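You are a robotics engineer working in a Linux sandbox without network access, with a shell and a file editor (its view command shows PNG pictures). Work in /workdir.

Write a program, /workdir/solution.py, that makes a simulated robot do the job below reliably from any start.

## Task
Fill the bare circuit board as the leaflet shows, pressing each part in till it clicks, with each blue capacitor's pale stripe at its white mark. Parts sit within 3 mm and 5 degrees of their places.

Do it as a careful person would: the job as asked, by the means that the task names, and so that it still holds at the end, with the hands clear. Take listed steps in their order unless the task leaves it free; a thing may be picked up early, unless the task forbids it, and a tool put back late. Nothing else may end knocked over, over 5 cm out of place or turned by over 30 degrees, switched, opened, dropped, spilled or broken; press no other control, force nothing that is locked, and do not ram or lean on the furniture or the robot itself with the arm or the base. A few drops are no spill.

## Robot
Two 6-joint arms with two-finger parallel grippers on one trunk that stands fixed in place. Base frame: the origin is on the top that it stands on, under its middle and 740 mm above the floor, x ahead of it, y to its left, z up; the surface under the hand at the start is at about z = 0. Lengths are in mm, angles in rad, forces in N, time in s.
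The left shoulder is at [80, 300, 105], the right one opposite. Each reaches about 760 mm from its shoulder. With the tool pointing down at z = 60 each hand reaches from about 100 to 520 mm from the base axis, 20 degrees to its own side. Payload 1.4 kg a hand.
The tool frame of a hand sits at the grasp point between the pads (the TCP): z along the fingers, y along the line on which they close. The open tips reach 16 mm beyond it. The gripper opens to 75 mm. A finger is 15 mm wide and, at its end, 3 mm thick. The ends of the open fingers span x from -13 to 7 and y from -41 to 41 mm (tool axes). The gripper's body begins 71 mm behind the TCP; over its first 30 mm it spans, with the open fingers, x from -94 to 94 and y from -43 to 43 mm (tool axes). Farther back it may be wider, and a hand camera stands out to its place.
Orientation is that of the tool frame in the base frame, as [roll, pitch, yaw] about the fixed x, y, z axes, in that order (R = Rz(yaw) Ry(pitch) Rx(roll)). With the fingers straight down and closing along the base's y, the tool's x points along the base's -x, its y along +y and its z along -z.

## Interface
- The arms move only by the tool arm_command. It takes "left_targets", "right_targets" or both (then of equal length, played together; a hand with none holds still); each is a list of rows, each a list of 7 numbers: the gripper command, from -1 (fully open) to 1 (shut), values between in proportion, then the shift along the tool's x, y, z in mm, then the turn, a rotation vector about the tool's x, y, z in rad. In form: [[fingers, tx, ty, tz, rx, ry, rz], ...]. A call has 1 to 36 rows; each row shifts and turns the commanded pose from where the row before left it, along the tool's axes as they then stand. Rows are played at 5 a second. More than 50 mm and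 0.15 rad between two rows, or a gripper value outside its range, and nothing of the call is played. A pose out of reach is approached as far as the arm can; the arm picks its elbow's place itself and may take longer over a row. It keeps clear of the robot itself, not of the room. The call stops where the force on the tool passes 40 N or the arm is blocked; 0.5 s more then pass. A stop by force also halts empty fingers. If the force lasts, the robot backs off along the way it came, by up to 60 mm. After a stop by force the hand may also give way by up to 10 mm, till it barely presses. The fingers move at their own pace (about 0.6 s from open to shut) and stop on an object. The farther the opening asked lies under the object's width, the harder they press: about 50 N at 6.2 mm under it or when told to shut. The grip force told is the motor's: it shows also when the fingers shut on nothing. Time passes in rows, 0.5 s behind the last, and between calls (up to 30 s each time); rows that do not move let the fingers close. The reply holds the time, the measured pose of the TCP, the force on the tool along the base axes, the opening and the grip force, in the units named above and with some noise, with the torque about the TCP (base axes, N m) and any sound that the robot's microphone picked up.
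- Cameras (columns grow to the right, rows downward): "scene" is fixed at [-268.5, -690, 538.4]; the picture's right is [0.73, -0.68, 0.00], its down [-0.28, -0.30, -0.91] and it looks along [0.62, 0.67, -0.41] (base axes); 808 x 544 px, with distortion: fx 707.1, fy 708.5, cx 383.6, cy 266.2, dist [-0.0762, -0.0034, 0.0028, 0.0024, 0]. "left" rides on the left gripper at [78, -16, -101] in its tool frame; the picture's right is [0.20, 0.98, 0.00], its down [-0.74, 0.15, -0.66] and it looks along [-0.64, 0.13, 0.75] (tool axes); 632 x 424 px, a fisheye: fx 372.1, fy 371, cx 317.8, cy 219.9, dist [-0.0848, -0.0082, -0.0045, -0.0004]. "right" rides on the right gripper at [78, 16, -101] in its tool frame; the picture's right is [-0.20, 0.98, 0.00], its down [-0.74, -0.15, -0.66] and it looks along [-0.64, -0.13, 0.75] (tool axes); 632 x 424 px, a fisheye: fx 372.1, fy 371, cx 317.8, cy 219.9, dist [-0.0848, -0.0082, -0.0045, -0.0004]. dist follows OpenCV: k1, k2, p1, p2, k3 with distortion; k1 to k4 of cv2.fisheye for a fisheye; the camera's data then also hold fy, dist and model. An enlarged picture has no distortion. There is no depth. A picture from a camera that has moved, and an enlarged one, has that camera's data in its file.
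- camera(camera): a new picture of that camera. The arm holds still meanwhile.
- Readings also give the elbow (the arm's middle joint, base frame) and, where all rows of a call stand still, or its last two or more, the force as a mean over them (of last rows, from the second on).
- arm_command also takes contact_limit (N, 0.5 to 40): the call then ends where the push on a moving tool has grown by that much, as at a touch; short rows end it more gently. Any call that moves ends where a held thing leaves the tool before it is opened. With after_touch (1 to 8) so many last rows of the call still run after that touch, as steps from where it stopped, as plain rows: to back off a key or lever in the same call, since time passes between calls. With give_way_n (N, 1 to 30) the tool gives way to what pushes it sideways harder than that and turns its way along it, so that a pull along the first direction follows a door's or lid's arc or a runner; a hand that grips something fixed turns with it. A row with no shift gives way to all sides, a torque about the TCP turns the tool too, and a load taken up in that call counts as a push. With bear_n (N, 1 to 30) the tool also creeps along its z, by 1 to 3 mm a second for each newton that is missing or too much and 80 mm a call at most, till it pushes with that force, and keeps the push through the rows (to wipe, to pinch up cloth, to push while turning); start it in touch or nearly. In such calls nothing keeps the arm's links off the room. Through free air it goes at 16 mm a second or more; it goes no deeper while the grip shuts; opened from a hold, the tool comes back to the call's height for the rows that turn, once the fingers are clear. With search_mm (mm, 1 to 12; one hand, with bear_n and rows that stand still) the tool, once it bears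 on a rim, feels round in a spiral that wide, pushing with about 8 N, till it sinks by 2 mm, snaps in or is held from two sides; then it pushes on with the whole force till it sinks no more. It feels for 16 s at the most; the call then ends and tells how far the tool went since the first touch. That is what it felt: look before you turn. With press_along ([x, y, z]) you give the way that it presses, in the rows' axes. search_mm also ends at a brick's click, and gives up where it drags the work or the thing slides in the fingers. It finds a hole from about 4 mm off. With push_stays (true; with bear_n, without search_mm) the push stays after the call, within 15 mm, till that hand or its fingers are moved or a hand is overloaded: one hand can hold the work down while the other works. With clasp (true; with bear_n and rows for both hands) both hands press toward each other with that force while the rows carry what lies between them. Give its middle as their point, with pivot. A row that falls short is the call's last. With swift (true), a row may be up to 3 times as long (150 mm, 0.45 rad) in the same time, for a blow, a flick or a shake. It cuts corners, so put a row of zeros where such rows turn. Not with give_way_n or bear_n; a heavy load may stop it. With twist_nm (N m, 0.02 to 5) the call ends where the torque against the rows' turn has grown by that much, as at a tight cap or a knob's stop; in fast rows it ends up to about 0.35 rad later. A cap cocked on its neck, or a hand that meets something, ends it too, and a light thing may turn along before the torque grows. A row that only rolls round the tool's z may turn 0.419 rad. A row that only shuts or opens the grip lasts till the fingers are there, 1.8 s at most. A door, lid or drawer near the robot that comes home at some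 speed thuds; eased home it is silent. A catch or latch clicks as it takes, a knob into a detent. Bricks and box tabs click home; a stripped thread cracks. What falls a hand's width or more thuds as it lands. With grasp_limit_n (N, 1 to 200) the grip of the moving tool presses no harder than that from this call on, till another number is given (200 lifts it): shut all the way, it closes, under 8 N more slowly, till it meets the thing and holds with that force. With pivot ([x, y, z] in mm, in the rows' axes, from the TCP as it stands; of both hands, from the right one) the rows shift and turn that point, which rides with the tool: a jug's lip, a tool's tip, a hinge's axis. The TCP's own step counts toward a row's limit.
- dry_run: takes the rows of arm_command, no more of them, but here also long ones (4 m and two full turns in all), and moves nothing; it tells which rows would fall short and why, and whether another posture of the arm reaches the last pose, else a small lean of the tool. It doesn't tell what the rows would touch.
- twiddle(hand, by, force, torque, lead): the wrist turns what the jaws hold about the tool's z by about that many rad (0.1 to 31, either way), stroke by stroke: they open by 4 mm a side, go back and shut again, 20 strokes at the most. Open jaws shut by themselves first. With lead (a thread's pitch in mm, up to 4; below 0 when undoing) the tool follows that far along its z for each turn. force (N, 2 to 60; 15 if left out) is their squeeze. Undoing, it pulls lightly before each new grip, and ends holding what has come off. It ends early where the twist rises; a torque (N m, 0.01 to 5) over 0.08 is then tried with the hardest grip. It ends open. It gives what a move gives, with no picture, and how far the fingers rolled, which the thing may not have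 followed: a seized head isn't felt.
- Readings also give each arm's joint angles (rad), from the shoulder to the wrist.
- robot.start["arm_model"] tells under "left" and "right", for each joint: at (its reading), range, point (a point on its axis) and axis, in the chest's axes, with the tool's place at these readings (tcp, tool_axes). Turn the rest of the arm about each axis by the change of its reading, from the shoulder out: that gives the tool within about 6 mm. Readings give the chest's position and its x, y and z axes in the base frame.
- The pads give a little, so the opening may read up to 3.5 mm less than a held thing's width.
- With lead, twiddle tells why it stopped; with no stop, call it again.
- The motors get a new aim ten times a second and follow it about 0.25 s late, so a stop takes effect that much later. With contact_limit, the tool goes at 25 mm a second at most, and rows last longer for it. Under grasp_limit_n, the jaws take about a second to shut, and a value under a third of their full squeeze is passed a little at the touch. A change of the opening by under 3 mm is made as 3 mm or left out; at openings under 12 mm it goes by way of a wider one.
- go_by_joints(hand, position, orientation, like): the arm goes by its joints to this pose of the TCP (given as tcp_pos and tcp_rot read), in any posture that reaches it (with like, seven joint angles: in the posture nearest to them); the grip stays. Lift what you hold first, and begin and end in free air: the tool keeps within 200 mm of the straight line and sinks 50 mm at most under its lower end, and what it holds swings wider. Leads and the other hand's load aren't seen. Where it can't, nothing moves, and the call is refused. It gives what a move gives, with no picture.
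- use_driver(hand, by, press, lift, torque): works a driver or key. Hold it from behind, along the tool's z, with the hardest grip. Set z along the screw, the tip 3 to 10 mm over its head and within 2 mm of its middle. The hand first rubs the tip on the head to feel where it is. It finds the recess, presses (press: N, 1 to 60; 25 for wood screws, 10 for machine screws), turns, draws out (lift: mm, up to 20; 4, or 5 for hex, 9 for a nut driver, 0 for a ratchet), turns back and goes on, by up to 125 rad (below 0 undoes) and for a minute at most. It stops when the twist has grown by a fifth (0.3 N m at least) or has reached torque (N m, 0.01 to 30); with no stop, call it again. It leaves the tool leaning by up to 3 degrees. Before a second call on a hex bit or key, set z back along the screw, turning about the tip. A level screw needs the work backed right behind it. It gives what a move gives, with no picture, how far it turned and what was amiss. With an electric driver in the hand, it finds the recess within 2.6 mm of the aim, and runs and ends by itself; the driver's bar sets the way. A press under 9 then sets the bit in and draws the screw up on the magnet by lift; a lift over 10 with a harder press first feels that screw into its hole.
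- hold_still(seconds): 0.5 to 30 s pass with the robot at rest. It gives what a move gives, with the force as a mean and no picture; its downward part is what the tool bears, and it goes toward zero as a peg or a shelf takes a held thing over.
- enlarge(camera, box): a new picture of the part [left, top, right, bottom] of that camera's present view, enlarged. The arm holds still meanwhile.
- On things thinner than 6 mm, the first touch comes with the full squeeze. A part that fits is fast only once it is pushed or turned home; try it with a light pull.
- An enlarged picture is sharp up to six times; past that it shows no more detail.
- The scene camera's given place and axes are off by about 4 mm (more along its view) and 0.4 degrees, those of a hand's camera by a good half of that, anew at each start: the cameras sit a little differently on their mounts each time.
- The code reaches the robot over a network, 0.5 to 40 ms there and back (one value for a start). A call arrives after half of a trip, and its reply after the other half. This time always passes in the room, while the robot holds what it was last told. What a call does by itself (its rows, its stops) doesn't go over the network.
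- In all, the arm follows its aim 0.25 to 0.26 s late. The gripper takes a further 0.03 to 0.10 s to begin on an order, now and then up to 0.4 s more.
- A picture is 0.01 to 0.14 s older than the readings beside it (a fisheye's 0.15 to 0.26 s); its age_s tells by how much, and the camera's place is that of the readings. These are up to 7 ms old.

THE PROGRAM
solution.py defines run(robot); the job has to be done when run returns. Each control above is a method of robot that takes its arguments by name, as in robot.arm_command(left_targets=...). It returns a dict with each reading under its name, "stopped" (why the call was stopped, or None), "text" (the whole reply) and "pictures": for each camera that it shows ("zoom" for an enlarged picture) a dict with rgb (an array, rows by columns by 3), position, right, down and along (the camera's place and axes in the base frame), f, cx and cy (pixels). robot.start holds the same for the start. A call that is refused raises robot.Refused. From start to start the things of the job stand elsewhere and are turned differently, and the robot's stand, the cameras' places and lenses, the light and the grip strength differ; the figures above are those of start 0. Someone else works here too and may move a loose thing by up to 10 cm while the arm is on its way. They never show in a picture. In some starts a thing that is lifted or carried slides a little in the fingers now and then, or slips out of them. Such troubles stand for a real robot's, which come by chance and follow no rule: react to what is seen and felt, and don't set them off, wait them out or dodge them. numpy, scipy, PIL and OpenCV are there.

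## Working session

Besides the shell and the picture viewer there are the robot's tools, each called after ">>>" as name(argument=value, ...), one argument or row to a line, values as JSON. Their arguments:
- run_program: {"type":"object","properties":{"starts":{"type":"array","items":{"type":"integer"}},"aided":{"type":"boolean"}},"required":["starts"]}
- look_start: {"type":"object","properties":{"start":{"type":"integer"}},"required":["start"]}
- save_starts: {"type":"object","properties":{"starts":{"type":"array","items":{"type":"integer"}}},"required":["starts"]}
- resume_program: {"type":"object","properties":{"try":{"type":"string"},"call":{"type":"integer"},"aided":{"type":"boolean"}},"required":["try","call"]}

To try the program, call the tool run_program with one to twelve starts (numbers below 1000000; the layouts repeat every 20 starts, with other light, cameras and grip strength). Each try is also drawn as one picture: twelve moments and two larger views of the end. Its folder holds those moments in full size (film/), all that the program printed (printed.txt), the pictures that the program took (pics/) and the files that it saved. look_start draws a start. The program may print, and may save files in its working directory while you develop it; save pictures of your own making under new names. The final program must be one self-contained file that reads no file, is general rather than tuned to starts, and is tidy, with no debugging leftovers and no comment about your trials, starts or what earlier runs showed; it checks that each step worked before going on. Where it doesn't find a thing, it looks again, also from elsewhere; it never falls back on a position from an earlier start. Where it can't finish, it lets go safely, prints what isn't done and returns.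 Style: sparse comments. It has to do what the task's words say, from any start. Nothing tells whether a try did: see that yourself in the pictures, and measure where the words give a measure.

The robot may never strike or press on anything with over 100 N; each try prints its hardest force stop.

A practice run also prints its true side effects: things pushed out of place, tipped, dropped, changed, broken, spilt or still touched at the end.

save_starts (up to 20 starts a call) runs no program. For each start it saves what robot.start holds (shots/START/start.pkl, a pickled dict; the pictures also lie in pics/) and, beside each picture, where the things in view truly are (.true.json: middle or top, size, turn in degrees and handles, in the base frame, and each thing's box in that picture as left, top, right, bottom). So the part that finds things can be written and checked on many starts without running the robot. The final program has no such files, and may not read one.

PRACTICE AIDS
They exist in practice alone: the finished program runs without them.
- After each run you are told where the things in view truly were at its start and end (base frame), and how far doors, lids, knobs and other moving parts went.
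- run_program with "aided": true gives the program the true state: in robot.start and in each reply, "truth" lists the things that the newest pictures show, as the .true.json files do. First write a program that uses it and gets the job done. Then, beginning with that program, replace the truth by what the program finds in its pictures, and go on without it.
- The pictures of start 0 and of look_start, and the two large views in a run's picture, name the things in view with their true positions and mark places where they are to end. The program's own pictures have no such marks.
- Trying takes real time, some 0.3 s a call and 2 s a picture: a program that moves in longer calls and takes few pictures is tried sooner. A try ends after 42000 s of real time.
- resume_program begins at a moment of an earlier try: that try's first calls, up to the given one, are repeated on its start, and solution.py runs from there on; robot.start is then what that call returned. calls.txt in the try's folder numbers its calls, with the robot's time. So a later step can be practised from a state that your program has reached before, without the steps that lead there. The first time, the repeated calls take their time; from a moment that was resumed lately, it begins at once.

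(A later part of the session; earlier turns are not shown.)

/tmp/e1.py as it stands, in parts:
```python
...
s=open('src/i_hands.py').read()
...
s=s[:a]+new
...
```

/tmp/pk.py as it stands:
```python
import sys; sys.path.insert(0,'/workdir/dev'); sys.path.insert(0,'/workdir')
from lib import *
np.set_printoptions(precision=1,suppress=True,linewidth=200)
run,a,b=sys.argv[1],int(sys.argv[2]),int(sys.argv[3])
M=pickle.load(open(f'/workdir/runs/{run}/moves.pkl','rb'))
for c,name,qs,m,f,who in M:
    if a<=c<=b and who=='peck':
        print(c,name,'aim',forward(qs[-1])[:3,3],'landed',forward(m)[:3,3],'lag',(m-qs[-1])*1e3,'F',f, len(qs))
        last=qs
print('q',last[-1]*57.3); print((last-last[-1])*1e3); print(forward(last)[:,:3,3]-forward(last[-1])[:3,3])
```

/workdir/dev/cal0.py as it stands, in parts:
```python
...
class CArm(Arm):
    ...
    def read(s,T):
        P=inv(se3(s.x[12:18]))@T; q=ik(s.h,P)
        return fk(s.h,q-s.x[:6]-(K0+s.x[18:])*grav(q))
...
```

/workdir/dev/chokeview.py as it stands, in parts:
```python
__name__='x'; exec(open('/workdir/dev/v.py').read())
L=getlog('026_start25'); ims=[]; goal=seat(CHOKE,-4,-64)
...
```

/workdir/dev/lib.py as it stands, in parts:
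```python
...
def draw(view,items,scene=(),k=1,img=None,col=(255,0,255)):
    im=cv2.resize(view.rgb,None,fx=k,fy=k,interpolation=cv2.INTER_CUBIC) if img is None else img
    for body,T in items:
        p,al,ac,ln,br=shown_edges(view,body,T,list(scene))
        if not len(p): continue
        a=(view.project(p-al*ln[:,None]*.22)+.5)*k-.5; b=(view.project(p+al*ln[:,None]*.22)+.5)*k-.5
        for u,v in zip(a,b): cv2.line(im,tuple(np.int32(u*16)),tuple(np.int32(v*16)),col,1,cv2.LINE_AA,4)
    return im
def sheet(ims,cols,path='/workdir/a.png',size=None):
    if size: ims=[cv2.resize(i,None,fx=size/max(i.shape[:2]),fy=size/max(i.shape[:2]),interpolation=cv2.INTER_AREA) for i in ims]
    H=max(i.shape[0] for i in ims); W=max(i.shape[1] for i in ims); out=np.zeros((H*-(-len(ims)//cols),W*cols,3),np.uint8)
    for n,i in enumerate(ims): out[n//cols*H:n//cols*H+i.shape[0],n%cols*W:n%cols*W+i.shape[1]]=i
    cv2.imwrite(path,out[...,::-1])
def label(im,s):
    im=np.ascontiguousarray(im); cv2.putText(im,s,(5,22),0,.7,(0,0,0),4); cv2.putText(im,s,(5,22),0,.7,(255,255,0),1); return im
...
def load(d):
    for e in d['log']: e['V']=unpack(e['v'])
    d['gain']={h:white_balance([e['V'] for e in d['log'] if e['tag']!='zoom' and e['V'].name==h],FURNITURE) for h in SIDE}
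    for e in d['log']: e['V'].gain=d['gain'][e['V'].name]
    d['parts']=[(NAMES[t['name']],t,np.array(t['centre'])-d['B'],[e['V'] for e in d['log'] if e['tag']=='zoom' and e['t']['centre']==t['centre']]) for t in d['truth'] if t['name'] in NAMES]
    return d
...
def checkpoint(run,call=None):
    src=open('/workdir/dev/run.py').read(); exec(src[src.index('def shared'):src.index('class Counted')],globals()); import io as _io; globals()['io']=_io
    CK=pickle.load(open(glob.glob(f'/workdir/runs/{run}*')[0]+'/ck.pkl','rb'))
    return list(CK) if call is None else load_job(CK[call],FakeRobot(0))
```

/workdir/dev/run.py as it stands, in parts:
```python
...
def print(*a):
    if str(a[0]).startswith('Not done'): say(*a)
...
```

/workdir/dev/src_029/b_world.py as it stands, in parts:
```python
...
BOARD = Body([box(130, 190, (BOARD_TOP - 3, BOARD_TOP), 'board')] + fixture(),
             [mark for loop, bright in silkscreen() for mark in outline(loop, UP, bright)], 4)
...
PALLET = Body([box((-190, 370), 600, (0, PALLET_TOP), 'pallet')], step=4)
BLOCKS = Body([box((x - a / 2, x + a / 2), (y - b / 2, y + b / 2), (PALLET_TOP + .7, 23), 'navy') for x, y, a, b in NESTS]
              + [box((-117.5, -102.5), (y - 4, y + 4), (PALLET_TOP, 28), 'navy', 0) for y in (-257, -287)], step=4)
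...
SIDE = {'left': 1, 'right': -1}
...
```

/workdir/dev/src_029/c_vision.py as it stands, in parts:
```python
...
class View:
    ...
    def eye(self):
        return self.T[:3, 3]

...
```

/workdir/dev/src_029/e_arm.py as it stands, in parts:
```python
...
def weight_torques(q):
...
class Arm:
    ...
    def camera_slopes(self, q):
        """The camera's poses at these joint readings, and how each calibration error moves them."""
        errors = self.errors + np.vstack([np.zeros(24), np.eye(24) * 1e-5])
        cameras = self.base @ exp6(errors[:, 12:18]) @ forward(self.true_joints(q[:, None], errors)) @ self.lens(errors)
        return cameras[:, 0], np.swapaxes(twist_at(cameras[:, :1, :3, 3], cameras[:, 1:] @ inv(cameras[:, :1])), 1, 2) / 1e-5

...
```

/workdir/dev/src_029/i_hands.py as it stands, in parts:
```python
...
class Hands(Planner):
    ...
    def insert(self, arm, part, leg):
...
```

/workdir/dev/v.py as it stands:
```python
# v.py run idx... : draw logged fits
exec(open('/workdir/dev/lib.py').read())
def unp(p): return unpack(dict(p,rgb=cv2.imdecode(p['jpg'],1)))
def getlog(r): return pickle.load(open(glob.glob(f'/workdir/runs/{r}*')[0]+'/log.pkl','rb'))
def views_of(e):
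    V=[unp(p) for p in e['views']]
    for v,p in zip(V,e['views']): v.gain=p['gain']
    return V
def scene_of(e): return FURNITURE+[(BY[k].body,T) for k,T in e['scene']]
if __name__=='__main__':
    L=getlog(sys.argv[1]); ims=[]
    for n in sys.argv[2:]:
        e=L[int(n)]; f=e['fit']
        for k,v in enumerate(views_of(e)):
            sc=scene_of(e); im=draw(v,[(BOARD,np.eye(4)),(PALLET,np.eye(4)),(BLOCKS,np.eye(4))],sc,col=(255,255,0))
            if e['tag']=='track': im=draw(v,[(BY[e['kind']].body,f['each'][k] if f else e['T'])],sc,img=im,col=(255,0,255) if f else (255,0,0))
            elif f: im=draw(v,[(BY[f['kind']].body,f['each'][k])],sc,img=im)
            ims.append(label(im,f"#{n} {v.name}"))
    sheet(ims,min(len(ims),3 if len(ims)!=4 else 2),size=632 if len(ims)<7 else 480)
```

```bash
cd /workdir && cat src/g_cell.py; sed -n '/^def edge_pull/,$p' src/c_vision.py
```

```text
# ---------------------------------------------------------------- finding the parts

SEARCH_AREA = grid(np.arange(-290., 251, 20), np.arange(-420., 421, 20), [12.])
GOOD_FIT = .5


class Part:
    def __init__(self, kind, T):
        self.kind, self.T = kind, T
        self.grip = self.hold = self.place = self.fast = None

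    @property
    def middle(self):
        return apply(self.T, self.kind.middle)


class Cell:
    """What is known of the work place, and the looking that it comes from."""

    def __init__(self, robot):
        self.robot = robot
        self.arms = [Arm(robot, name) for name in SIDE]
        self.arms[0].other, self.arms[1].other = self.arms[::-1]
        self.loose, self.seated = [], []
        self.surveyed = False

    def things(self, without=None):
        return FURNITURE + [(part.kind.body, part.T) for part in self.loose + self.seated if part is not without]

    def fixed(self, arm):
        return [(ROOM, arm.stand @ inv(arm.foot))]

    def obstacles(self, arm, without=None):
        unseen = [] if self.surveyed else [(Body([box(1400, 1400, (0, 75), 'other')]), np.eye(4))]
        return self.things(without) + self.fixed(arm) + unseen + arm.other.bodies() + arm.other.carried()

    def park(self, arm):
        if not arm.parked:
            arm.travel(arm.home, self.obstacles(arm))

    def visit(self, arm, choices, margin=25.):
        """Go to the first of these joint positions that has room and a free way; returns its index."""
        scene = self.obstacles(arm)
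        for at in range(0, min(len(choices), 400), 20):
            for index in at + np.flatnonzero(arm.gap(choices[at:at + 20], scene, margin) >= margin)[:2]:
                if path := arm.route(choices[index], scene):
                    arm.travel(choices[index], scene, path)
                    return index
        return None

    def anchor(self, view, reaches):
        scene = self.things() + [item for arm in self.arms for item in arm.carried()]
        return anchor(view, scene, reaches, landmarks=[(part.kind.bulk, part.T) for part in self.seated])

    def sight(self, arm, point=None, radius=None, unsure=False):
        """Take a picture, anchor it on the furniture, and add it to the arm's calibration."""
        view = arm.look(point, radius)
        if unsure:
            view.sureness = np.diag(np.repeat([3, .012], 3) ** -2.)
        agreed = self.anchor(view, (7, 7, 5, 5) * unsure + (4, 3, 2, 1.2, .8, .6))
        if agreed and agreed[1] > 150:
            arm.learn(view, agreed[0])
        return view

    def calibrate(self, arm):
        """Look at the board from different postures till the arm's errors are known."""
        centre, views = BOARD_TOP * UP, []
        for attempt in range(24):
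            found = len(arm.sightings)
            if found:
                qs, cameras = arm.outlooks(centre, (190, 310), (42, 85))
                slopes = arm.camera_slopes(qs[:250])[1] * np.repeat([1, 250], 3)[:, None]
                order = np.argsort(-np.einsum('nij,jk,nik->n', slopes, arm.doubt, slopes) * (1 if found > 1 else -1))
            else:
                qs, cameras = arm.outlooks(centre + RANDOM.normal(0, 15 * attempt, 3) * (1, 1, 0), (290, 340), (55, 85))
                order = np.argsort(arm.tool_at(qs)[:, X, 3] - arm.tool_at(qs)[:, Z, 3])
            if self.visit(arm, qs[order], 28 if found > 2 else 40) is None:
                continue
            views.append(arm.look())
            information = locate_board(views[-1], 40 if found > 1 else 200)
            if information is not None:
                arm.learn(views[-1], information)
            if len(arm.sightings) == 8:
                break
        else:
            raise Setback(f'the {arm.name} hand did not find the board')
        guesses, arm.sightings = [arm.tool_at(view.q) @ arm.lens() for view in views], []
        for view, guess in zip(views, guesses):
            view.T = guess
            information = locate_board(view, 10)
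            if information is not None:
                arm.learn(view, information)
        if not arm.other.sightings:
            arm.other.base = arm.stand @ inv(arm.foot) @ arm.other.foot
        return views

    def covered(self, arm, cameras, points):
        """Which of the points each camera pose shows well, clear of the hand's own fingers."""
        local = apply(inv(cameras), points)
        pixels = arm.wide.project_local(local)
        steep = (cameras[:, None, Z, 3] - points[:, Z]) > .6 * norm(local)
        fingertip = arm.wide.project_local(apply(inv(arm.lens()), TIP * UP))
        clear = pixels[..., 1] < fingertip[1] - 25 + .55 * np.maximum(np.abs(pixels[..., 0] - fingertip[0]) - 15 - 1.4 * arm.width, 0)
        return arm.wide.holds(pixels, 15) & clear & steep & (norm(local) < 380)

    def scan(self, arm, points, times=2):
        """Wide pictures that between them show the points so many times."""
        qs, cameras = arm.outlooks(points, (200, 320), (50, 88), 3000)
        keep = arm.gap(qs, self.obstacles(arm), 25) >= 25
        qs, shown = qs[keep], self.covered(arm, cameras[keep], points)
        wanted, views = times * shown.any(0).astype(float), []
        while len(qs) and (shown @ wanted).max() > min(12, .1 * len(points)):
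            order = np.argsort(-(shown @ wanted))
            index = self.visit(arm, qs[order])
            if index is None:
                break
            views.append(self.sight(arm))
            wanted = np.maximum(wanted - shown[order[index]], 0)
            keep = norm(arm.tool_at(qs)[:, :3, 3] - arm.tool[:3, 3]) > 40
            qs, shown = qs[keep], shown[keep]
        return views

    def close_up(self, arm, point, radius, before, without=None):
        """An enlarged picture of a place, from a direction unlike those of the views before."""
        qs, cameras = arm.outlooks(point, (175, 290), (38, 75), 6000)
        if not len(qs):
            return None
        offsets = cameras[:, :3, 3] - point
        alike = np.max([unit(offsets) @ unit(view.eye - point) for view in before] + [0 * qs[:, 0]], 0)
        order = np.argsort(3 * alike + .25 * np.abs(qs - arm.q).max(1) + norm(offsets) / 400)[:1500]
        order = order[arm.gap(qs[order], self.obstacles(arm), 20) >= 20]
        blockers = [(TENT, np.eye(4)), (BOARD, np.eye(4))] + self.things(without)[len(FURNITURE):]
        order = [i for i in order[:90] if in_sight(blockers, cameras[i, :3, 3], point[None], 12)[0]
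                 and in_sight(arm.bodies(qs[i])[:2], cameras[i, :3, 3], point[None])[0]]
        if self.visit(arm, qs[order], 20) is None:
            return None
        return self.sight(arm, point, radius)

    def inspect(self, point, kinds, radius, without=None):
        """Look at a place from several sides; returns the best fit of these kinds and the views."""
        scene, views, fit = self.things(without), [], None
        arms = sorted(self.arms, key=lambda arm: abs(norm(arm.stand[:2, 3] - point[:2]) - 340) + 80 * arm.parked)
        for count in (3, 4, 5):
            while arms and len(views) < count:
                self.park(arms[0].other)
                view = self.close_up(arms[0], point, radius, views, without)
                if view is None:
                    arms.pop(0)
                else:
                    views.append(view)
            if len(views) < (count if fit else 1):
                break
            clues = [Clues(view, scene, point) for view in views]
            fit, *others = sorted((recognise(kind, clues, scene, point) for kind in kinds), key=lambda fit: -fit.merit)
            fit.lead = min([fit.lead] + [fit.merit - other.merit for other in others])
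            if fit.quality < GOOD_FIT - .2 or fit.quality > GOOD_FIT + .1 and fit.lead > 30:
                break
            point, arms = apply(fit.T, fit.kind.middle), arms[::-1]
        return fit, views

    def missing(self):
        found = [part.kind for part in self.loose + self.seated + [arm.load for arm in self.arms if arm.load]]
        return [kind for kind in KINDS for _ in range(sum(k is kind for k, _, _ in LEAFLET) - found.count(kind))]

    def within_reach(self, points):
        x, y, _ = apply(self.arms[0].foot @ inv(self.arms[0].stand), points).T
        return (x > 108) & (np.abs(y) < 560)

    def search(self, views, area):
        """Inspect what these views show and the scene doesn't explain, the clearest first, till no part is missing."""
        tried = []
        for least in (.4, .22):
            if not self.missing():
                break
            found = [item for item in strangers(views, self.things(), area) if item[0] > least and self.within_reach(item[1])][:40]
            if least > .3:
                found.sort(key=lambda item: (item[1][Y] > -40, SIGNS.index(item[2]), -item[0]))
            for _, point, (_, kinds, radius) in found:
                known = self.things()[len(FURNITURE):]
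                if (set(kinds) & set(self.missing()) and clearance(known, point[None]) > 3
                        and not any(set(kinds) <= set(same) and norm(point - place) < 20 for place, same in tried)
                        and len(tried) < 6):
                    fit, _ = self.inspect(point, kinds, 2.2 * radius + 26)
                    if fit and fit.quality > GOOD_FIT + .2 * (fit.lead < 15):
                        self.loose.append(Part(fit.kind, resting(fit.kind, fit.T, self.things())))
                    else:
                        tried.append((point, kinds))

    def survey(self):
        views = []
        for arm in self.arms:
            own = self.calibrate(arm)
            own += self.scan(arm, SEARCH_AREA[(SEARCH_AREA[:, Y] * arm.side > -30) & self.within_reach(SEARCH_AREA)])
            arm.gain[:] = white_balance(own, FURNITURE)
            self.park(arm)
            views += own
        self.search(views, SEARCH_AREA)
        self.surveyed = True
def edge_pull(view, edges, centre, reach):
    """Normal equations for the motion about centre that lays the edges on the picture's, and their support."""
    points, _, across, lengths, _ = edges
    if len(points) < 3:
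        return np.zeros((6, 6)), np.zeros(6), 0.
    offsets, clear, pixel = match_edges(view, *edges, reach)
    spread = np.hypot(.1, .45 * pixel)
    fit = clear / (1 + (offsets / np.maximum(reach / 2.5, 1.5 * spread)) ** 2) ** 2
    rows = np.concatenate([across, np.cross(points - centre, across)], 1)
    weighted = rows.T * (fit * lengths / 6 / spread ** 2)
    return weighted @ rows, weighted @ offsets, fit @ lengths / lengths.sum()


def moved_edges(edges, motion):
    points, along, across, *rest = edges
    return apply(motion, points), along @ motion[:3, :3].T, across @ motion[:3, :3].T, *rest


def anchor(view, scene, reaches=(3, 3, 2, 1.2, .8, .6), least=.3, landmarks=()):
    """Correct the camera's pose by the edges of the board and the nests; returns how much edge agreed."""
    parts = [shown_edges(view, body, T, scene) for body, T in [(body, np.eye(4)) for body in (BOARD, PALLET, BLOCKS)] + list(landmarks)]
    edges = [np.concatenate(column) for column in zip(*parts)]
    start, total = view.T, np.zeros(6)
    for reach in reaches:
        H, pull, support = edge_pull(view, edges, view.eye, reach)
        step = np.linalg.solve(H + view.sureness, -pull - view.sureness @ total)
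        view.T, total = about(view.eye, step) @ view.T, total + step
    if support < least:
        view.T = start
        return None
    view.sureness = view.sureness + H
    return H, support * edges[3].sum(), support


def find_board(view, margin, turns):
    """Search the picture for the board's print; returns the match's strength and the camera pose it implies."""
    def detail(image):
        return blur(image, 1.2) - blur(image, 5)

    print_ = np.zeros((130 * 8, 190 * 8), np.uint8)
    for loop, bright in silkscreen():
        cv2.fillPoly(print_, [np.int32((loop[:, 1::-1] + (95, 65)) * 8)], int(bright > 0))
    print_ = detail(cv2.resize(np.float32(print_), (190, 130), interpolation=cv2.INTER_AREA))
    xs, ys = np.arange(-65 - margin, 65 + margin) + .5, np.arange(-95 - margin, 95 + margin) + .5
    plane = sample(np.float32(view.rgb), view.project(grid(xs, ys, [BOARD_TOP]).reshape(len(xs), len(ys), 3)))
    green = blur(np.float32(blur(plane[..., 1] - 1.15 * plane[..., 0], 3) > 0), 2)
    plane = np.clip(detail(plane[..., 0]), -12, 20) * green + RANDOM.normal(0, .7, green.shape).astype(np.float32)
    found = []
    for angle, scale in grid(turns, (.88, .94, 1, 1.06, 1.12)):
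        turned = cv2.warpAffine(print_, cv2.getRotationMatrix2D((94.5, 64.5), angle, scale), (190, 130))
        _, strength, _, place = cv2.minMaxLoc(cv2.matchTemplate(plane, turned, cv2.TM_CCORR_NORMED))
        found.append((strength, angle, scale, place))
    strength, angle, scale, (column, row) = max(found)
    motion = shift(row - margin, column - margin) @ turn(Z, np.radians(angle))
    camera = inv(motion) @ view.T
    camera[:3, 3] = (camera[:3, 3] - BOARD_TOP * UP) / scale + BOARD_TOP * UP
    return strength, camera


def locate_board(view, margin):
    """Set the view's pose from a rough one by the board; returns the information in it, or None."""
    guess = view.T
    for margin, turns in [(margin, range(-30, 31, 3))] * (margin > 50) + [(40, range(-8, 9, 2))] * (margin > 10):
        view.T = find_board(view, margin, turns)[1]
    for reaches in ((8, 6, 6, 5, 4, 3), (4, 3, 3, 2, 2, 1.2, .8, .6)):
        view.sureness = np.diag(np.repeat([15, .05], 3) ** -2.)
        agreed = anchor(view, FURNITURE, reaches, 0)
    if agreed[2] > .38 and agreed[1] > 1000:
        return agreed[0]
    view.T, view.sureness = guess, np.diag(np.repeat([15, .05], 3) ** -2.)
    return None


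def pixel_grid(view, step):
    return grid(*[np.arange(step / 2 - .5, size - step / 2, step) for size in view.size])


def white_balance(views, scene):
    """The gains that give the pallet its usual colour in these pictures."""
    colours = []
    for view in views:
        pixels = pixel_grid(view, 8)
        pixels = pixels[view.holds(pixels)]
        bare = cast(scene + view.robot, view.eye, view.rays(pixels))[1] == PAINTS.index('pallet')
        colours += list(sample(view.rgb, pixels[None])[0][bare] + 1.)
    colours = np.array(colours)
    tint = np.median((colours / colours[:, 1:2])[colours.max(1) <= max(250, np.percentile(colours.max(1), 20))], 0)
    return np.array([154, 150, 130]) / tint / np.median(colours[:, 1])
```

View /workdir/a.png

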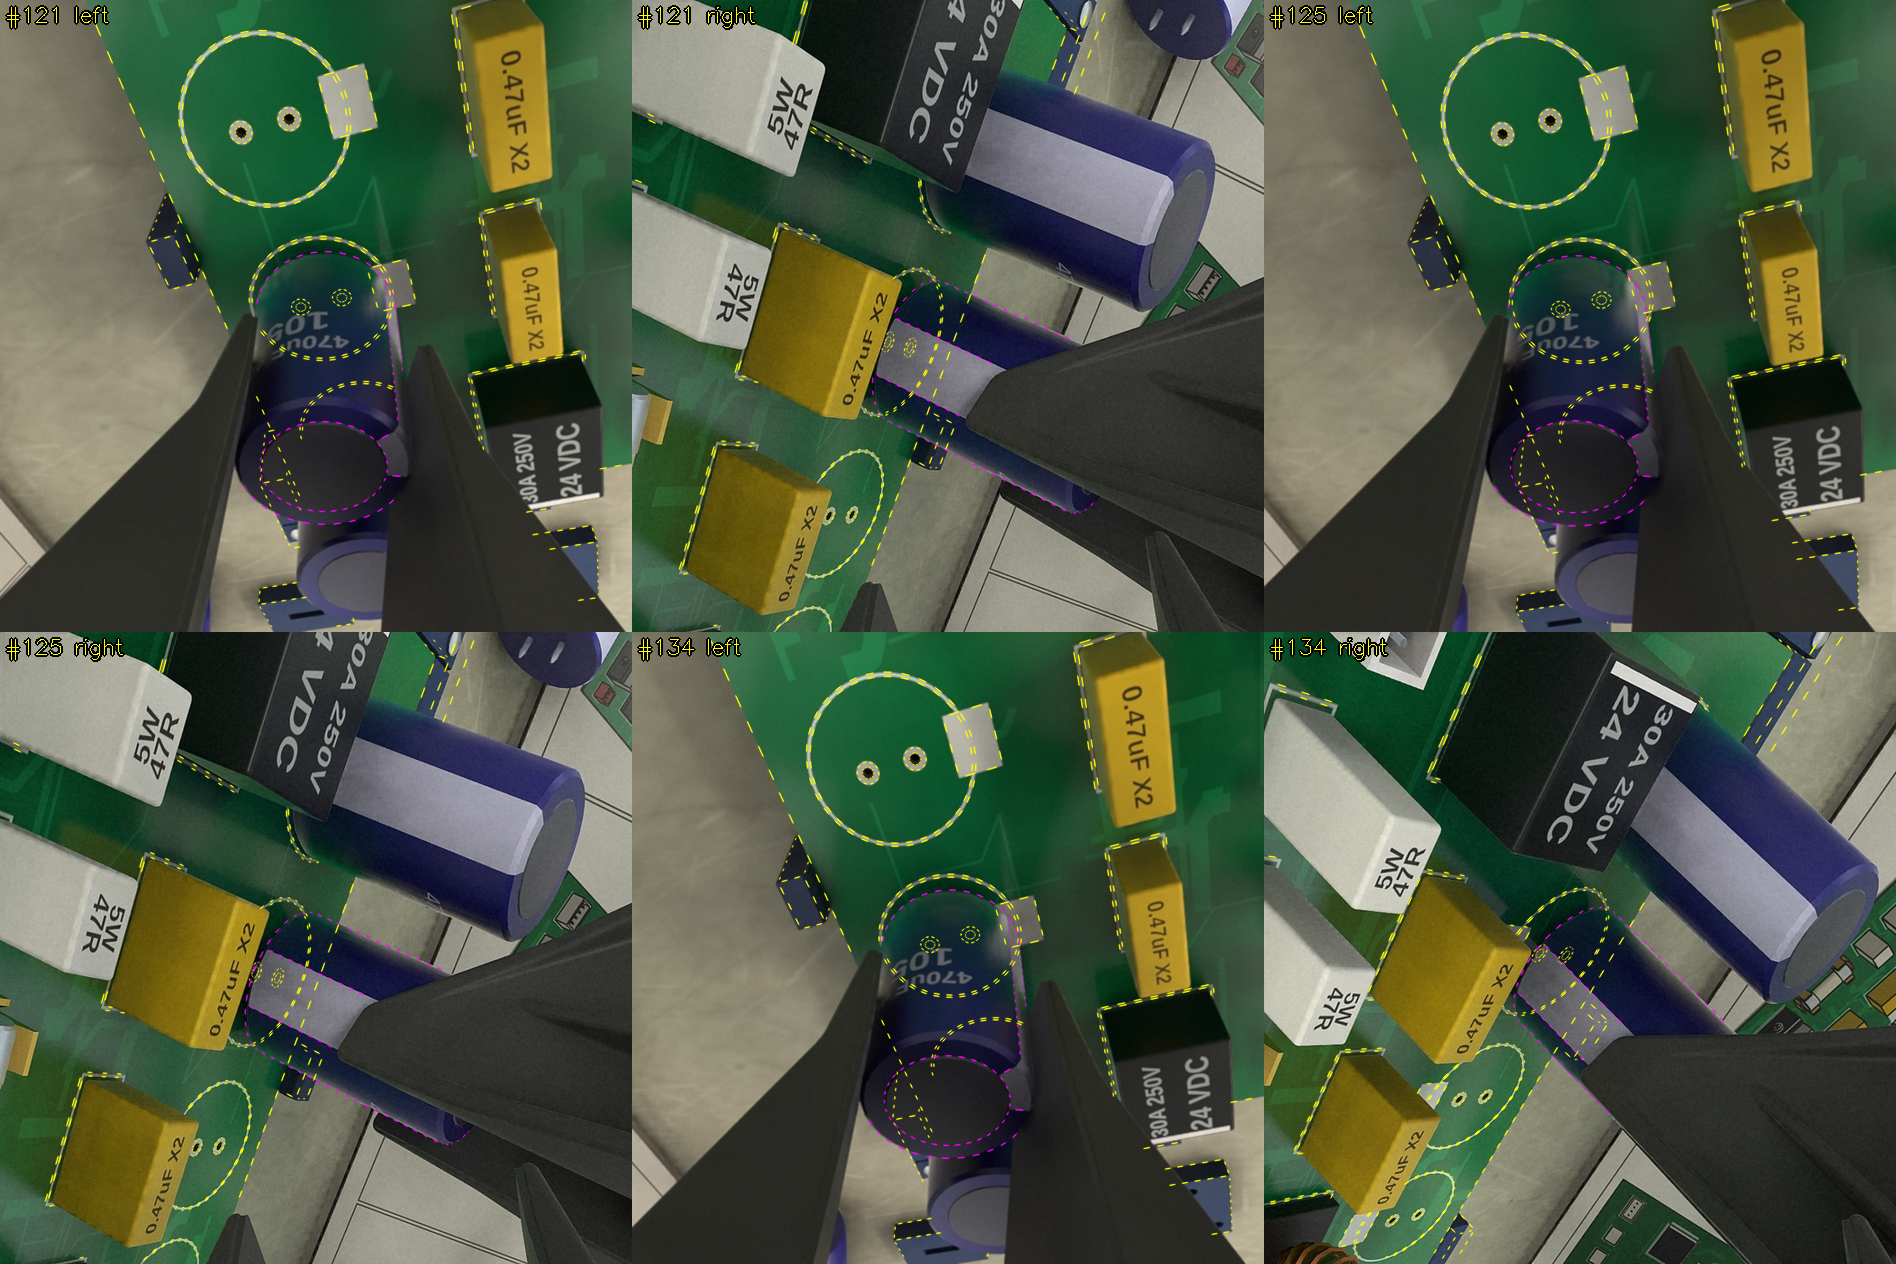

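```bash
cd /workdir && cat > dev/fric.py <<'E'
import sys; sys.path.insert(0,'/workdir/dev')
exec(open('/workdir/dev/lib.py').read())
np.set_printoptions(precision=1,suppress=True,linewidth=200)
for d in sorted(glob.glob(f'/workdir/runs/{sys.argv[1]}*')):
    M=pickle.load(open(d+'/moves.pkl','rb'))
    for h in SIDE:
        R=[];prev=None
        for c,name,qs,m,f,who in M:
            if name!=h: continue
            if who=='follow' and len(qs)>4: R.append((qs[-1]-qs[-5],m-qs[-1],weight_torques(m)))
        mv,lag,tq=map(np.array,zip(*R)); out=[]
        for j in range(6):
            k=np.abs(mv[:,j])>.02; s=np.sign(mv[k,j]); t=tq[k,j]
            A=np.c_[-s,-s*np.abs(t),np.ones(k.sum()),t] if j in(1,2) else np.c_[-s,np.ones(k.sum())]
            x=np.linalg.lstsq(A,lag[k,j]*1e3,rcond=None)[0]; out.append(f'j{j+1}{x} sd{np.std(lag[k,j]*1e3-A@x):.1f}')
        print(d[-11:],h,len(R),*out)
E
python dev/fric.py 029; python dev/fric.py 026; python /tmp/pk.py 029_start46 926 983 | head -16;  python /tmp/pk.py 029_start47 906 969 | head -12
```

```text
029_start29 left 180 j1[ 2.7 -0.6] sd2.4 j2[ 1.5  0.7 -0.6  0.2] sd3.2 j3[ 0.1  0.8  6.2 -0.7] sd5.9 j4[ 4.8 -2.4] sd10.1 j5[6.1 1.7] sd3.4 j6[ 4.  -0.8] sd3.6
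029_start29 right 186 j1[ 3.2 -0.8] sd2.7 j2[ 3.3  0.3  2.4 -0.4] sd5.0 j3[ 3.3  0.  10.1 -1.4] sd8.2 j4[ 3.8 -1.4] sd5.8 j5[5.3 1.2] sd3.6 j6[3.8 1.7] sd3.9
029_start46 left 148 j1[ 3.1 -0. ] sd2.2 j2[3.3 0.5 0.7 0.2] sd3.4 j3[-8.2  2.1 -5.1  0.6] sd4.0 j4[4.9 2.9] sd4.3 j5[ 4.4 -0.5] sd3.2 j6[4.4 0.6] sd3.4
029_start46 right 175 j1[ 3.2 -0.1] sd2.4 j2[ 3.9  0.3 -1.   0.3] sd3.5 j3[-1.4  0.8  2.8 -0.5] sd5.3 j4[4.1 0.4] sd4.9 j5[ 5.2 -0.5] sd3.3 j6[5.  0.3] sd3.1
029_start47 left 180 j1[2.3 0.4] sd3.4 j2[ 3.6  0.2  2.1 -0.4] sd5.6 j3[ 8.5 -0.6 16.9 -2.4] sd8.0 j4[ 5.8 -0.3] sd6.8 j5[ 4.7 -1.6] sd3.8 j6[ 4.2 -4.2] sd4.9
029_start47 right 193 j1[2.6 0.7] sd3.3 j2[ 3.6  0.4  0.1 -0.1] sd4.9 j3[-0.1  0.8  7.9 -1.1] sd6.9 j4[ 4.6 -0.6] sd5.7 j5[4.8 1.5] sd3.4 j6[4.5 0.2] sd3.1
026_start25 left 230 j1[ 3.6 -1.9] sd2.1 j2[ 3.2  0.5 -2.2  0.5] sd4.5 j3[12.3 -1.3 14.9 -3.3] sd5.9 j4[5.2 5.1] sd5.9 j5[4.8 1.6] sd3.2 j6[4.5 1.3] sd3.3
026_start25 right 194 j1[ 2.3 -1.4] sd2.7 j2[ 3.2  0.5 -1.6  0.2] sd3.7 j3[ 0.1  0.8 -2.8  0.9] sd5.4 j4[ 5.1 -1.3] sd5.3 j5[5.8 3.2] sd3.9 j6[3.4 0.5] sd3.4
026_start46 left 46 j1[ 2.4 -1. ] sd1.8 j2[ 0.   0.8  1.3 -0.1] sd2.8 j3[-3.7  1.3 -8.   1.7] sd3.4 j4[ 3.8 -0.3] sd4.0 j5[4.5 0.4] sd2.6 j6[ 4.  -0.5] sd3.2
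026_start46 right 115 j1[6.4 1.2] sd10.1 j2[-28.8   3.7  34.1  -2.5] sd16.3 j3[ 72.5 -12.2 117.7 -17.3] sd26.4 j4[ 14.7 -44.6] sd48.7 j5[ 5.2 -0.6] sd10.4 j6[ 2.1 -4.8] sd13.5
026_start47 left 128 j1[ 3.1 -0.1] sd2.5 j2[ 0.7  0.7  1.1 -0. ] sd4.8 j3[17.6 -2.2 17.6 -2.7] sd8.2 j4[6. 1.] sd6.4 j5[4.5 0. ] sd3.1 j6[ 5.2 -3.9] sd3.4
026_start47 right 135 j1[ 3.7 -0.6] sd2.6 j2[ 4.   0.5 -3.8  0.5] sd4.7 j3[-8.5  2.4 -9.   2.1] sd8.5 j4[ 6.4 -3. ] sd5.7 j5[5.4 2.2] sd3.4 j6[4.4 1. ] sd3.6
928 right aim [333.4 316.1 -20. ] landed [331.4 317.1 -21.7] lag [ 2.2  1.4  5.2 -1.9  5.3  3. ] F [0.5 1.  2.3] 14
931 right aim [336.1 313.7 -26.3] landed [335.  314.8 -21.9] lag [  3.5  -0.7 -16.2  15.9  -0.2  -2.8] F [1.  0.9 3. ] 18
934 right aim [335.  313.3 -26.8] landed [333.5 314.6 -21.9] lag [  3.7  -5.2 -10.2  10.8   1.1   1.6] F [0.2 0.8 2.9] 18
942 right aim [335.4 313.  -26.7] landed [333.9 313.5 -22.1] lag [  2.4   0.2 -18.5  20.4   1.    2. ] F [1.3 1.5 4.6] 18
945 right aim [335.4 313.7 -26.8] landed [334.9 314.1 -22.1] lag [ 0.7 -6.9 -6.4  6.8  1.6  3.6] F [0.9 1.3 3.4] 18
948 right aim [334.8 313.6 -26.8] landed [333.5 314.5 -21.8] lag [  1.5  -0.9 -17.6  17.5   4.2   4.2] F [1.  0.5 4.3] 18
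956 right aim [335.1 313.4 -26.8] landed [333.8 314.3 -21.9] lag [  2.1  -1.2 -16.9  17.3   3.2   1. ] F [2.6 1.  3.2] 18
964 right aim [335.  313.1 -26.8] landed [333.7 314.3 -22.1] lag [  3.4  -3.1 -13.2  13.1   0.9   1.6] F [0.3 0.8 1.6] 18
972 right aim [335.3 312.7 -26.8] landed [334.2 314.2 -22.1] lag [  2.6   2.4 -22.1  19.5   3.9   2.9] F [0.5 0.7 2.6] 18
980 right aim [335.1 312.5 -26.9] landed [334.2 314.1 -22.2] lag [  1.5   2.5 -21.4  18.4   6.9   1. ] F [1.8 1.  3.6] 18
q [  37.8   40.2   60.8   80.1    0.6 -114.9]
[[  4.6   4.2 -26.4  22.3   4.2   1.4]
 [  4.6   5.2 -46.   40.9   4.2   1.4]
 [  4.5   6.3 -65.7  59.5   4.2   1.5]
 [  4.5   6.8 -73.6  67.    4.2   1.5]
 [ 16.5  16.8 -63.   59.6  14.   14.1]
936 right aim [382.  270.3 -12.6] landed [380.1 271.3 -14.5] lag [ 3.2  6.6 -4.3  6.8  1.7  5.4] F [0.4 0.6 0.8] 14
939 right aim [384.4 268.2 -19.3] landed [381.3 270.  -14.7] lag [ 4.8 -5.2 -9.  14.3  4.9  4.9] F [ 1.1 -0.3  3.7] 18
942 right aim [385.9 266.7 -20.1] landed [383.5 267.7 -15.4] lag [  2.2  -1.8 -15.   19.8   5.6   2.3] F [3.1 1.  4. ] 18
945 right aim [385.2 268.5 -20.2] landed [383.5 269.7 -14.9] lag [  1.9  -0.5 -19.6  20.7   6.1   1.8] F [1.4 0.2 2.7] 18
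948 right aim [384.3 268.8 -20.4] landed [381.8 269.4 -15.2] lag [ 1.9 -6.7 -8.5 15.1  5.5  3.2] F [2.  1.6 4.5] 18
951 right aim [384.9 268.8 -20.3] landed [381.5 269.1 -15.2] lag [  2.9 -13.9   3.7   8.6   4.1   0.8] F [1.9 0.9 4.3] 18
954 right aim [385.8 268.7 -20.4] landed [383.7 268.9 -15.5] lag [ -1.   -2.2 -14.9  19.7   9.9   6.4] F [1.8 1.5 2.3] 18
957 right aim [385.  268.7 -20.3] landed [382.5 269.7 -14.9] lag [  2.7 -13.    1.7   5.5   4.9   1.5] F [1.8 1.2 3.4] 18
q [  30.7   41.    57.9   78.2   -2.8 -105.1]
[[ -0.8  -7.   -4.7   7.7  13.3   6.9]
 [ -0.9  -5.  -26.   27.   13.3   7. ]
 [ -1.   -3.  -47.3  46.3  13.3   7.1]
```

```bash
cd /workdir && cat > dev/pecks.py <<'E'
# pecks.py kind runs... : compact list of gauges per insertion
import sys,re,glob
for r in sys.argv[2:]:
  for d in sorted(glob.glob(f'/workdir/runs/{r}*')):
    kind=None;line=''
    for l in open(d+'/trace.txt'):
        w=l.split()
        if len(w)<2: continue
        if w[1]=='plan': kind=w[2]
        if kind!=sys.argv[1]: continue
        if w[1]=='insert':
            if line: print(line)
            line=f'{d[-11:]} {w[0]}:'
        if w[1] in('peck','probe'):
            v=np.array([[float(x) for x in s.split()] for s in re.findall(r'\[([^\]]*)\]',l)[:-1]]).mean(0) if (np:=__import__('numpy')) else 0
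            line+=(' P' if w[1]=='probe' else ' ')+'(%.1f %.1f %.1f)'%tuple(v)+'*'*('IN' in l)
        if 'snap' in l: line+=' SNAP'
    if line: print(line)
E
python dev/pecks.py capacitor 029 026_start25 | grep -v "start29 \(813\|864\|936\)" | cut -c1-420
```

```text
029_start29 1003: (-0.1 2.4 5.7) (0.3 0.2 5.0)* SNAP
029_start29 1055: (-3.2 0.8 5.7) (-1.2 0.1 5.7) (0.6 0.1 5.2)* SNAP
029_start29 1115: (-5.2 1.8 5.8) (-0.1 -0.1 6.0) P(-0.1 -0.1 4.5)* SNAP
029_start29 1196: (-1.5 4.1 5.7) (1.1 -0.1 5.8) (0.0 0.0 5.4) P(-0.1 0.0 4.0)* SNAP
029_start46 725: (0.7 1.8 5.8) (-0.9 0.2 5.5) (0.6 0.2 5.0)* SNAP
029_start46 776: (1.6 -0.2 7.0) (-1.2 0.0 5.6) (-1.3 0.1 5.5) (-1.2 0.0 5.5) (-1.1 0.1 5.5) (0.9 0.0 5.6) (1.0 0.1 5.7) (1.0 0.1 5.7) (1.0 0.1 5.6) (1.0 0.1 5.5) (1.0 0.1 5.7) (1.0 0.2 5.6)
029_start46 823: (0.9 0.2 6.0) (-0.2 0.2 5.2)* SNAP
029_start46 874: (-1.8 0.6 5.5) (-0.2 0.3 5.0)* SNAP
029_start46 922: (-3.3 2.8 5.0) (2.3 0.4 5.4) (-0.5 0.4 5.4) P(-0.5 0.4 5.4) (-0.1 -1.0 5.4) (1.2 0.4 5.2) (-0.6 0.4 5.5) P(-0.5 0.3 5.5) (-0.1 0.4 5.5) P(-0.2 0.3 5.5) (-0.3 0.4 5.6) P(-0.1 0.3 5.5) (0.0 0.4 5.5) P(0.0 0.4 5.5) (0.2 0.3 5.2)* SNAP
029_start47 834: (0.9 -0.1 6.9) (-0.6 3.0 5.6) (0.3 -0.2 5.2)* SNAP
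029_start47 885: (-1.4 -0.1 6.8) (0.2 -0.1 6.0) P(0.5 -0.6 4.2)* SNAP
029_start47 930: (-3.0 2.2 5.2) (-1.2 1.6 5.5) (1.2 0.2 5.0) (1.1 0.2 5.7) (-1.3 0.0 5.7) (-1.1 0.0 5.6) (1.5 0.2 5.2) (0.6 0.1 5.5) P(-0.3 -0.1 3.2)* SNAP
029_start47 995: (-1.7 2.5 6.0) (0.1 0.1 5.4) P(0.0 0.1 4.0)* SNAP
026_start25 995: (-2.6 2.8 5.8) (0.3 -0.1 7.0) (0.0 -0.1 7.0) P(0.0 -0.3 5.0) (-0.1 -0.1 5.2) P(0.0 -0.1 5.0) SNAP
026_start25 1065: (-1.7 2.5 7.2) (0.0 -0.1 7.1) (0.8 -0.1 7.1) (0.0 -0.1 7.0) (0.7 -0.1 6.6) P(0.6 -0.1 5.2) (0.4 -0.1 5.5) P(0.5 -0.1 5.2) (0.4 -0.1 5.5) P(0.0 -0.4 5.0) (0.2 -0.1 5.3) P(0.1 -0.3 5.0) (0.3 -0.2 4.1) P(0.3 -0.2 3.2) SNAP
026_start25 1166: (1.8 3.0 7.9) (0.8 -0.1 7.2) (0.0 -0.1 7.2) (-0.1 0.0 7.1) (1.2 0.1 7.3) (-0.4 0.1 7.2) (-0.8 0.0 7.2) (0.5 0.1 5.5) (2.7 -2.9 5.4) (-1.5 0.2 5.9) (-0.4 0.1 6.8) P(-0.5 0.7 5.0)
026_start25 1256: (2.5 3.7 5.6) (-1.0 0.1 5.5) (1.1 -0.2 6.0) (1.4 -0.5 5.7) (0.5 -0.6 6.5) (0.4 -0.9 6.7) (0.2 -1.2 5.4) (0.5 -0.9 5.8) (0.6 -1.0 5.7)
026_start25 1293: (0.9 2.6 6.6) (0.3 0.0 7.0) (2.0 -0.7 6.5)
026_start25 1332: (-2.8 2.1 7.0) (-0.2 -0.3 7.0) (-0.8 -0.4 6.7) (1.3 -0.6 6.5) (-0.4 -0.4 7.0) P(-0.5 -0.4 5.0) (0.6 -0.2 7.2) (-0.4 -0.2 7.0) P(-0.5 -0.4 5.0) (0.9 -0.4 6.9) (0.7 -0.5 7.0) (-0.5 1.5 5.5) (1.7 -0.9 5.6) (-1.0 -0.1 5.5)
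026_start25 1387: (-2.6 2.9 6.0) (-0.8 -0.5 5.2) (0.9 -0.3 7.0) (0.1 -0.6 5.7) P(0.1 -0.5 4.2) SNAP
026_start25 1448: (0.8 4.3 5.7) (-0.2 0.2 7.1) (2.0 -2.0 5.7) (0.8 0.2 6.8) (-1.3 0.9 7.2) (2.5 -3.2 5.7)
026_start25 1501: (0.9 2.7 5.7) (0.3 -0.1 7.2) (-0.5 -0.2 6.0) P(-1.1 0.8 2.7) SNAP
```

```bash
cd /workdir && grep -h "sight" runs/029_start29/trace.txt | cut -c1-100 | awk '{print}' | sed 's/  */ /g' | head -40; cat > /tmp/an.py <<'E'
exec(open('/workdir/dev/v.py').read().split("if __name__")[0])
L=getlog('029_start29')
ims=[]
for n in (128,182):
    e=L[n]; v=views_of(e)[0]; sc=scene_of(e); print(n,np.degrees(e['q']))
    ims.append(label(draw(v,[(BOARD,np.eye(4)),(PALLET,np.eye(4)),(BLOCKS,np.eye(4))],sc,k=1.5,col=(255,255,0)),str(n)))
sheet(ims,2)
j=checkpoint('029_start29',813)
for a in j.arms:
    print(a.name,len(a.sightings),np.degrees(a.errors[:6]),a.errors[6:9],np.degrees(a.errors[9:12]),a.errors[18:]*1e3)
    q=np.array([s[0] for s in a.sightings]); print(np.degrees(q.min(0)),np.degrees(q.max(0)))
    s=a.camera_slopes(L[128]['q'][None])[1][0]; print(np.sqrt(np.diag(s@a.doubt@s.T))*np.repeat([1,57.3],3))
E
python /tmp/an.py
```

```text
198 sight #18 right [-0.3 -0. 0.4 0. 0.1 -0. ] [-0.3 -0. 0.3]
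199 sight #19 left [ 1.2 1.7 -0.2 -0. 0. 0.2] [ 1.1 1.6 -0.2]
259 sight #29 right [ 0.2 -0.1 -0.2 0. 0.1 -0.1] [ 0.2 -0.1 -0.2]
260 sight #30 left [-0. 0.9 -0. -0.1 0.1 0. ] [0.1 0.6 0.1]
308 sight #37 right [ 0.4 0.4 0.4 -0. 0.1 0. ] [0.3 0.3 0.4]
309 sight #38 left [-3.7 2.2 1.6 -0.1 -0.2 0.2] [-3.5 2.2 1.5]
399 sight #51 left [-0.7 0.8 -0.4 0. 0. -0. ] [-0.7 0.7 -0.3]
400 sight #52 right [-1.1 1.3 -0.5 -0. -0.1 0.2] [-1. 1.3 -0.4]
455 sight #60 left [-2.4 1.3 -1.4 -0. 0.1 0.1] [-2.3 1.2 -1.3]
456 sight #61 right [-0.1 0.1 0.1 -0. 0. 0.1] [-0.1 0.1 0.1]
510 sight #71 right [-0.5 0.5 0. 0.1 0. -0. ] [-0.4 0.5 -0. ]
511 sight #72 left [-0.3 -1.7 0.5 -0. -0.1 -0. ] [-0.2 -1.4 0.4]
560 sight #80 right [-0.2 -0.6 0.2 0. -0.1 0.1] [-0.2 -0.5 0.2]
561 sight #81 left [-1.4 -1.2 -0.2 0.2 -0.1 -0.1] [-1.3 -1.1 -0.1]
630 sight #92 left [ 0.1 -0.3 0.1 0.1 -0.1 0.2] [ 0.1 -0.3 0.1]
631 sight #93 right [-0.8 -0.3 -0.4 0. -0. 0.3] [-0.6 -0.2 -0.3]
692 sight #103 left [-4.1 1.2 -1.8 0.1 0.1 0.2] [-4. 1.2 -1.7]
693 sight #104 right [ 0.3 -0.2 -0.7 -0.1 -0.1 -0. ] [ 0.3 -0.2 -0.6]
752 sight #114 right [ 0.2 -0.6 -0.1 0.1 0.1 0.1] [ 0.1 -0.5 -0.1]
753 sight #115 left [ 0.4 0.3 0.3 0.2 -0. -0.1] [0.3 0.2 0.3]
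817 sight #128 left [-0. 0. 0. 0. 0. 0.] [-0. 0. 0.]
818 sight #129 right [ 1. -0.1 -0.1 0. 0.1 -0. ] [ 0.9 -0.1 -0.1]
869 sight #144 left [-0. 0. 0. 0. 0. 0.] [-0. 0. 0.]
870 sight #145 right [ 0.7 -0.3 -0.1 0. -0. 0. ] [ 0.6 -0.2 -0.1]
941 sight #164 left [-0. 0. 0. 0. 0. 0.] [-0. 0. 0.]
942 sight #165 right [ 0.1 -0. 0.1 -0. -0.1 0. ] [ 0.1 -0. 0.1]
1007 sight #182 left [-0.2 0.4 -0.8 0.1 0. 0.1] [-0.2 0.4 -0.7]
1008 sight #183 right [-0.2 -0.3 -0.2 0.1 -0.1 0.1] [-0.1 -0.3 -0.2]
1059 sight #190 right [ 0.4 0. -0.3 0. 0. 0.1] [ 0.4 0. -0.2]
1060 sight #191 left [ 0.8 -0.3 -0.2 -0. 0.2 0. ] [ 0.8 -0.3 -0.1]
1119 sight #201 right [ 0.6 0. 0.2 0.1 0.1 -0.1] [0.5 0. 0.1]
1120 sight #202 left [-0.2 -0.5 0.3 -0.1 -0. 0.2] [-0.2 -0.4 0.2]
1200 sight #212 left [-0.2 0.5 -0.8 0.1 0.1 -0. ] [-0.2 0.5 -0.7]
1201 sight #213 right [ 0.6 0.1 0.1 -0. 0.1 -0. ] [0.5 0.1 0.1]
128 [-28.19  44.47  52.01  79.32  -1.1   16.56]
182 [-23.31  31.45  73.    71.33  -1.13 102.24]
left 38 [ 0.    0.26  0.19  5.07  1.02 -3.6 ] [ 0.15  1.7  -1.06] [-0.08 -0.16 -0.13] [ 0.   -0.22  0.36 -0.93 -1.26  0.  ]
[ -77.3   -64.38   46.09  -32.96  -56.95 -109.52] [ 28.11  46.82 169.44  82.87  46.74 113.09]
[0.13 0.13 0.15 0.03 0.03 0.02]
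right 41 [ 0.02  0.36  0.9  -1.41 -1.69 -1.03] [-2.41 -0.02  1.8 ] [-0.38 -0.04 -0.02] [-0.    0.12  0.46  0.06  3.09 -0.  ]
[ -30.16  -34.05   32.52  -14.52  -48.7  -113.21] [ 76.38  56.35 162.39  83.08  56.68 109.68]
[0.18 0.19 0.26 0.06 0.03 0.02]
```

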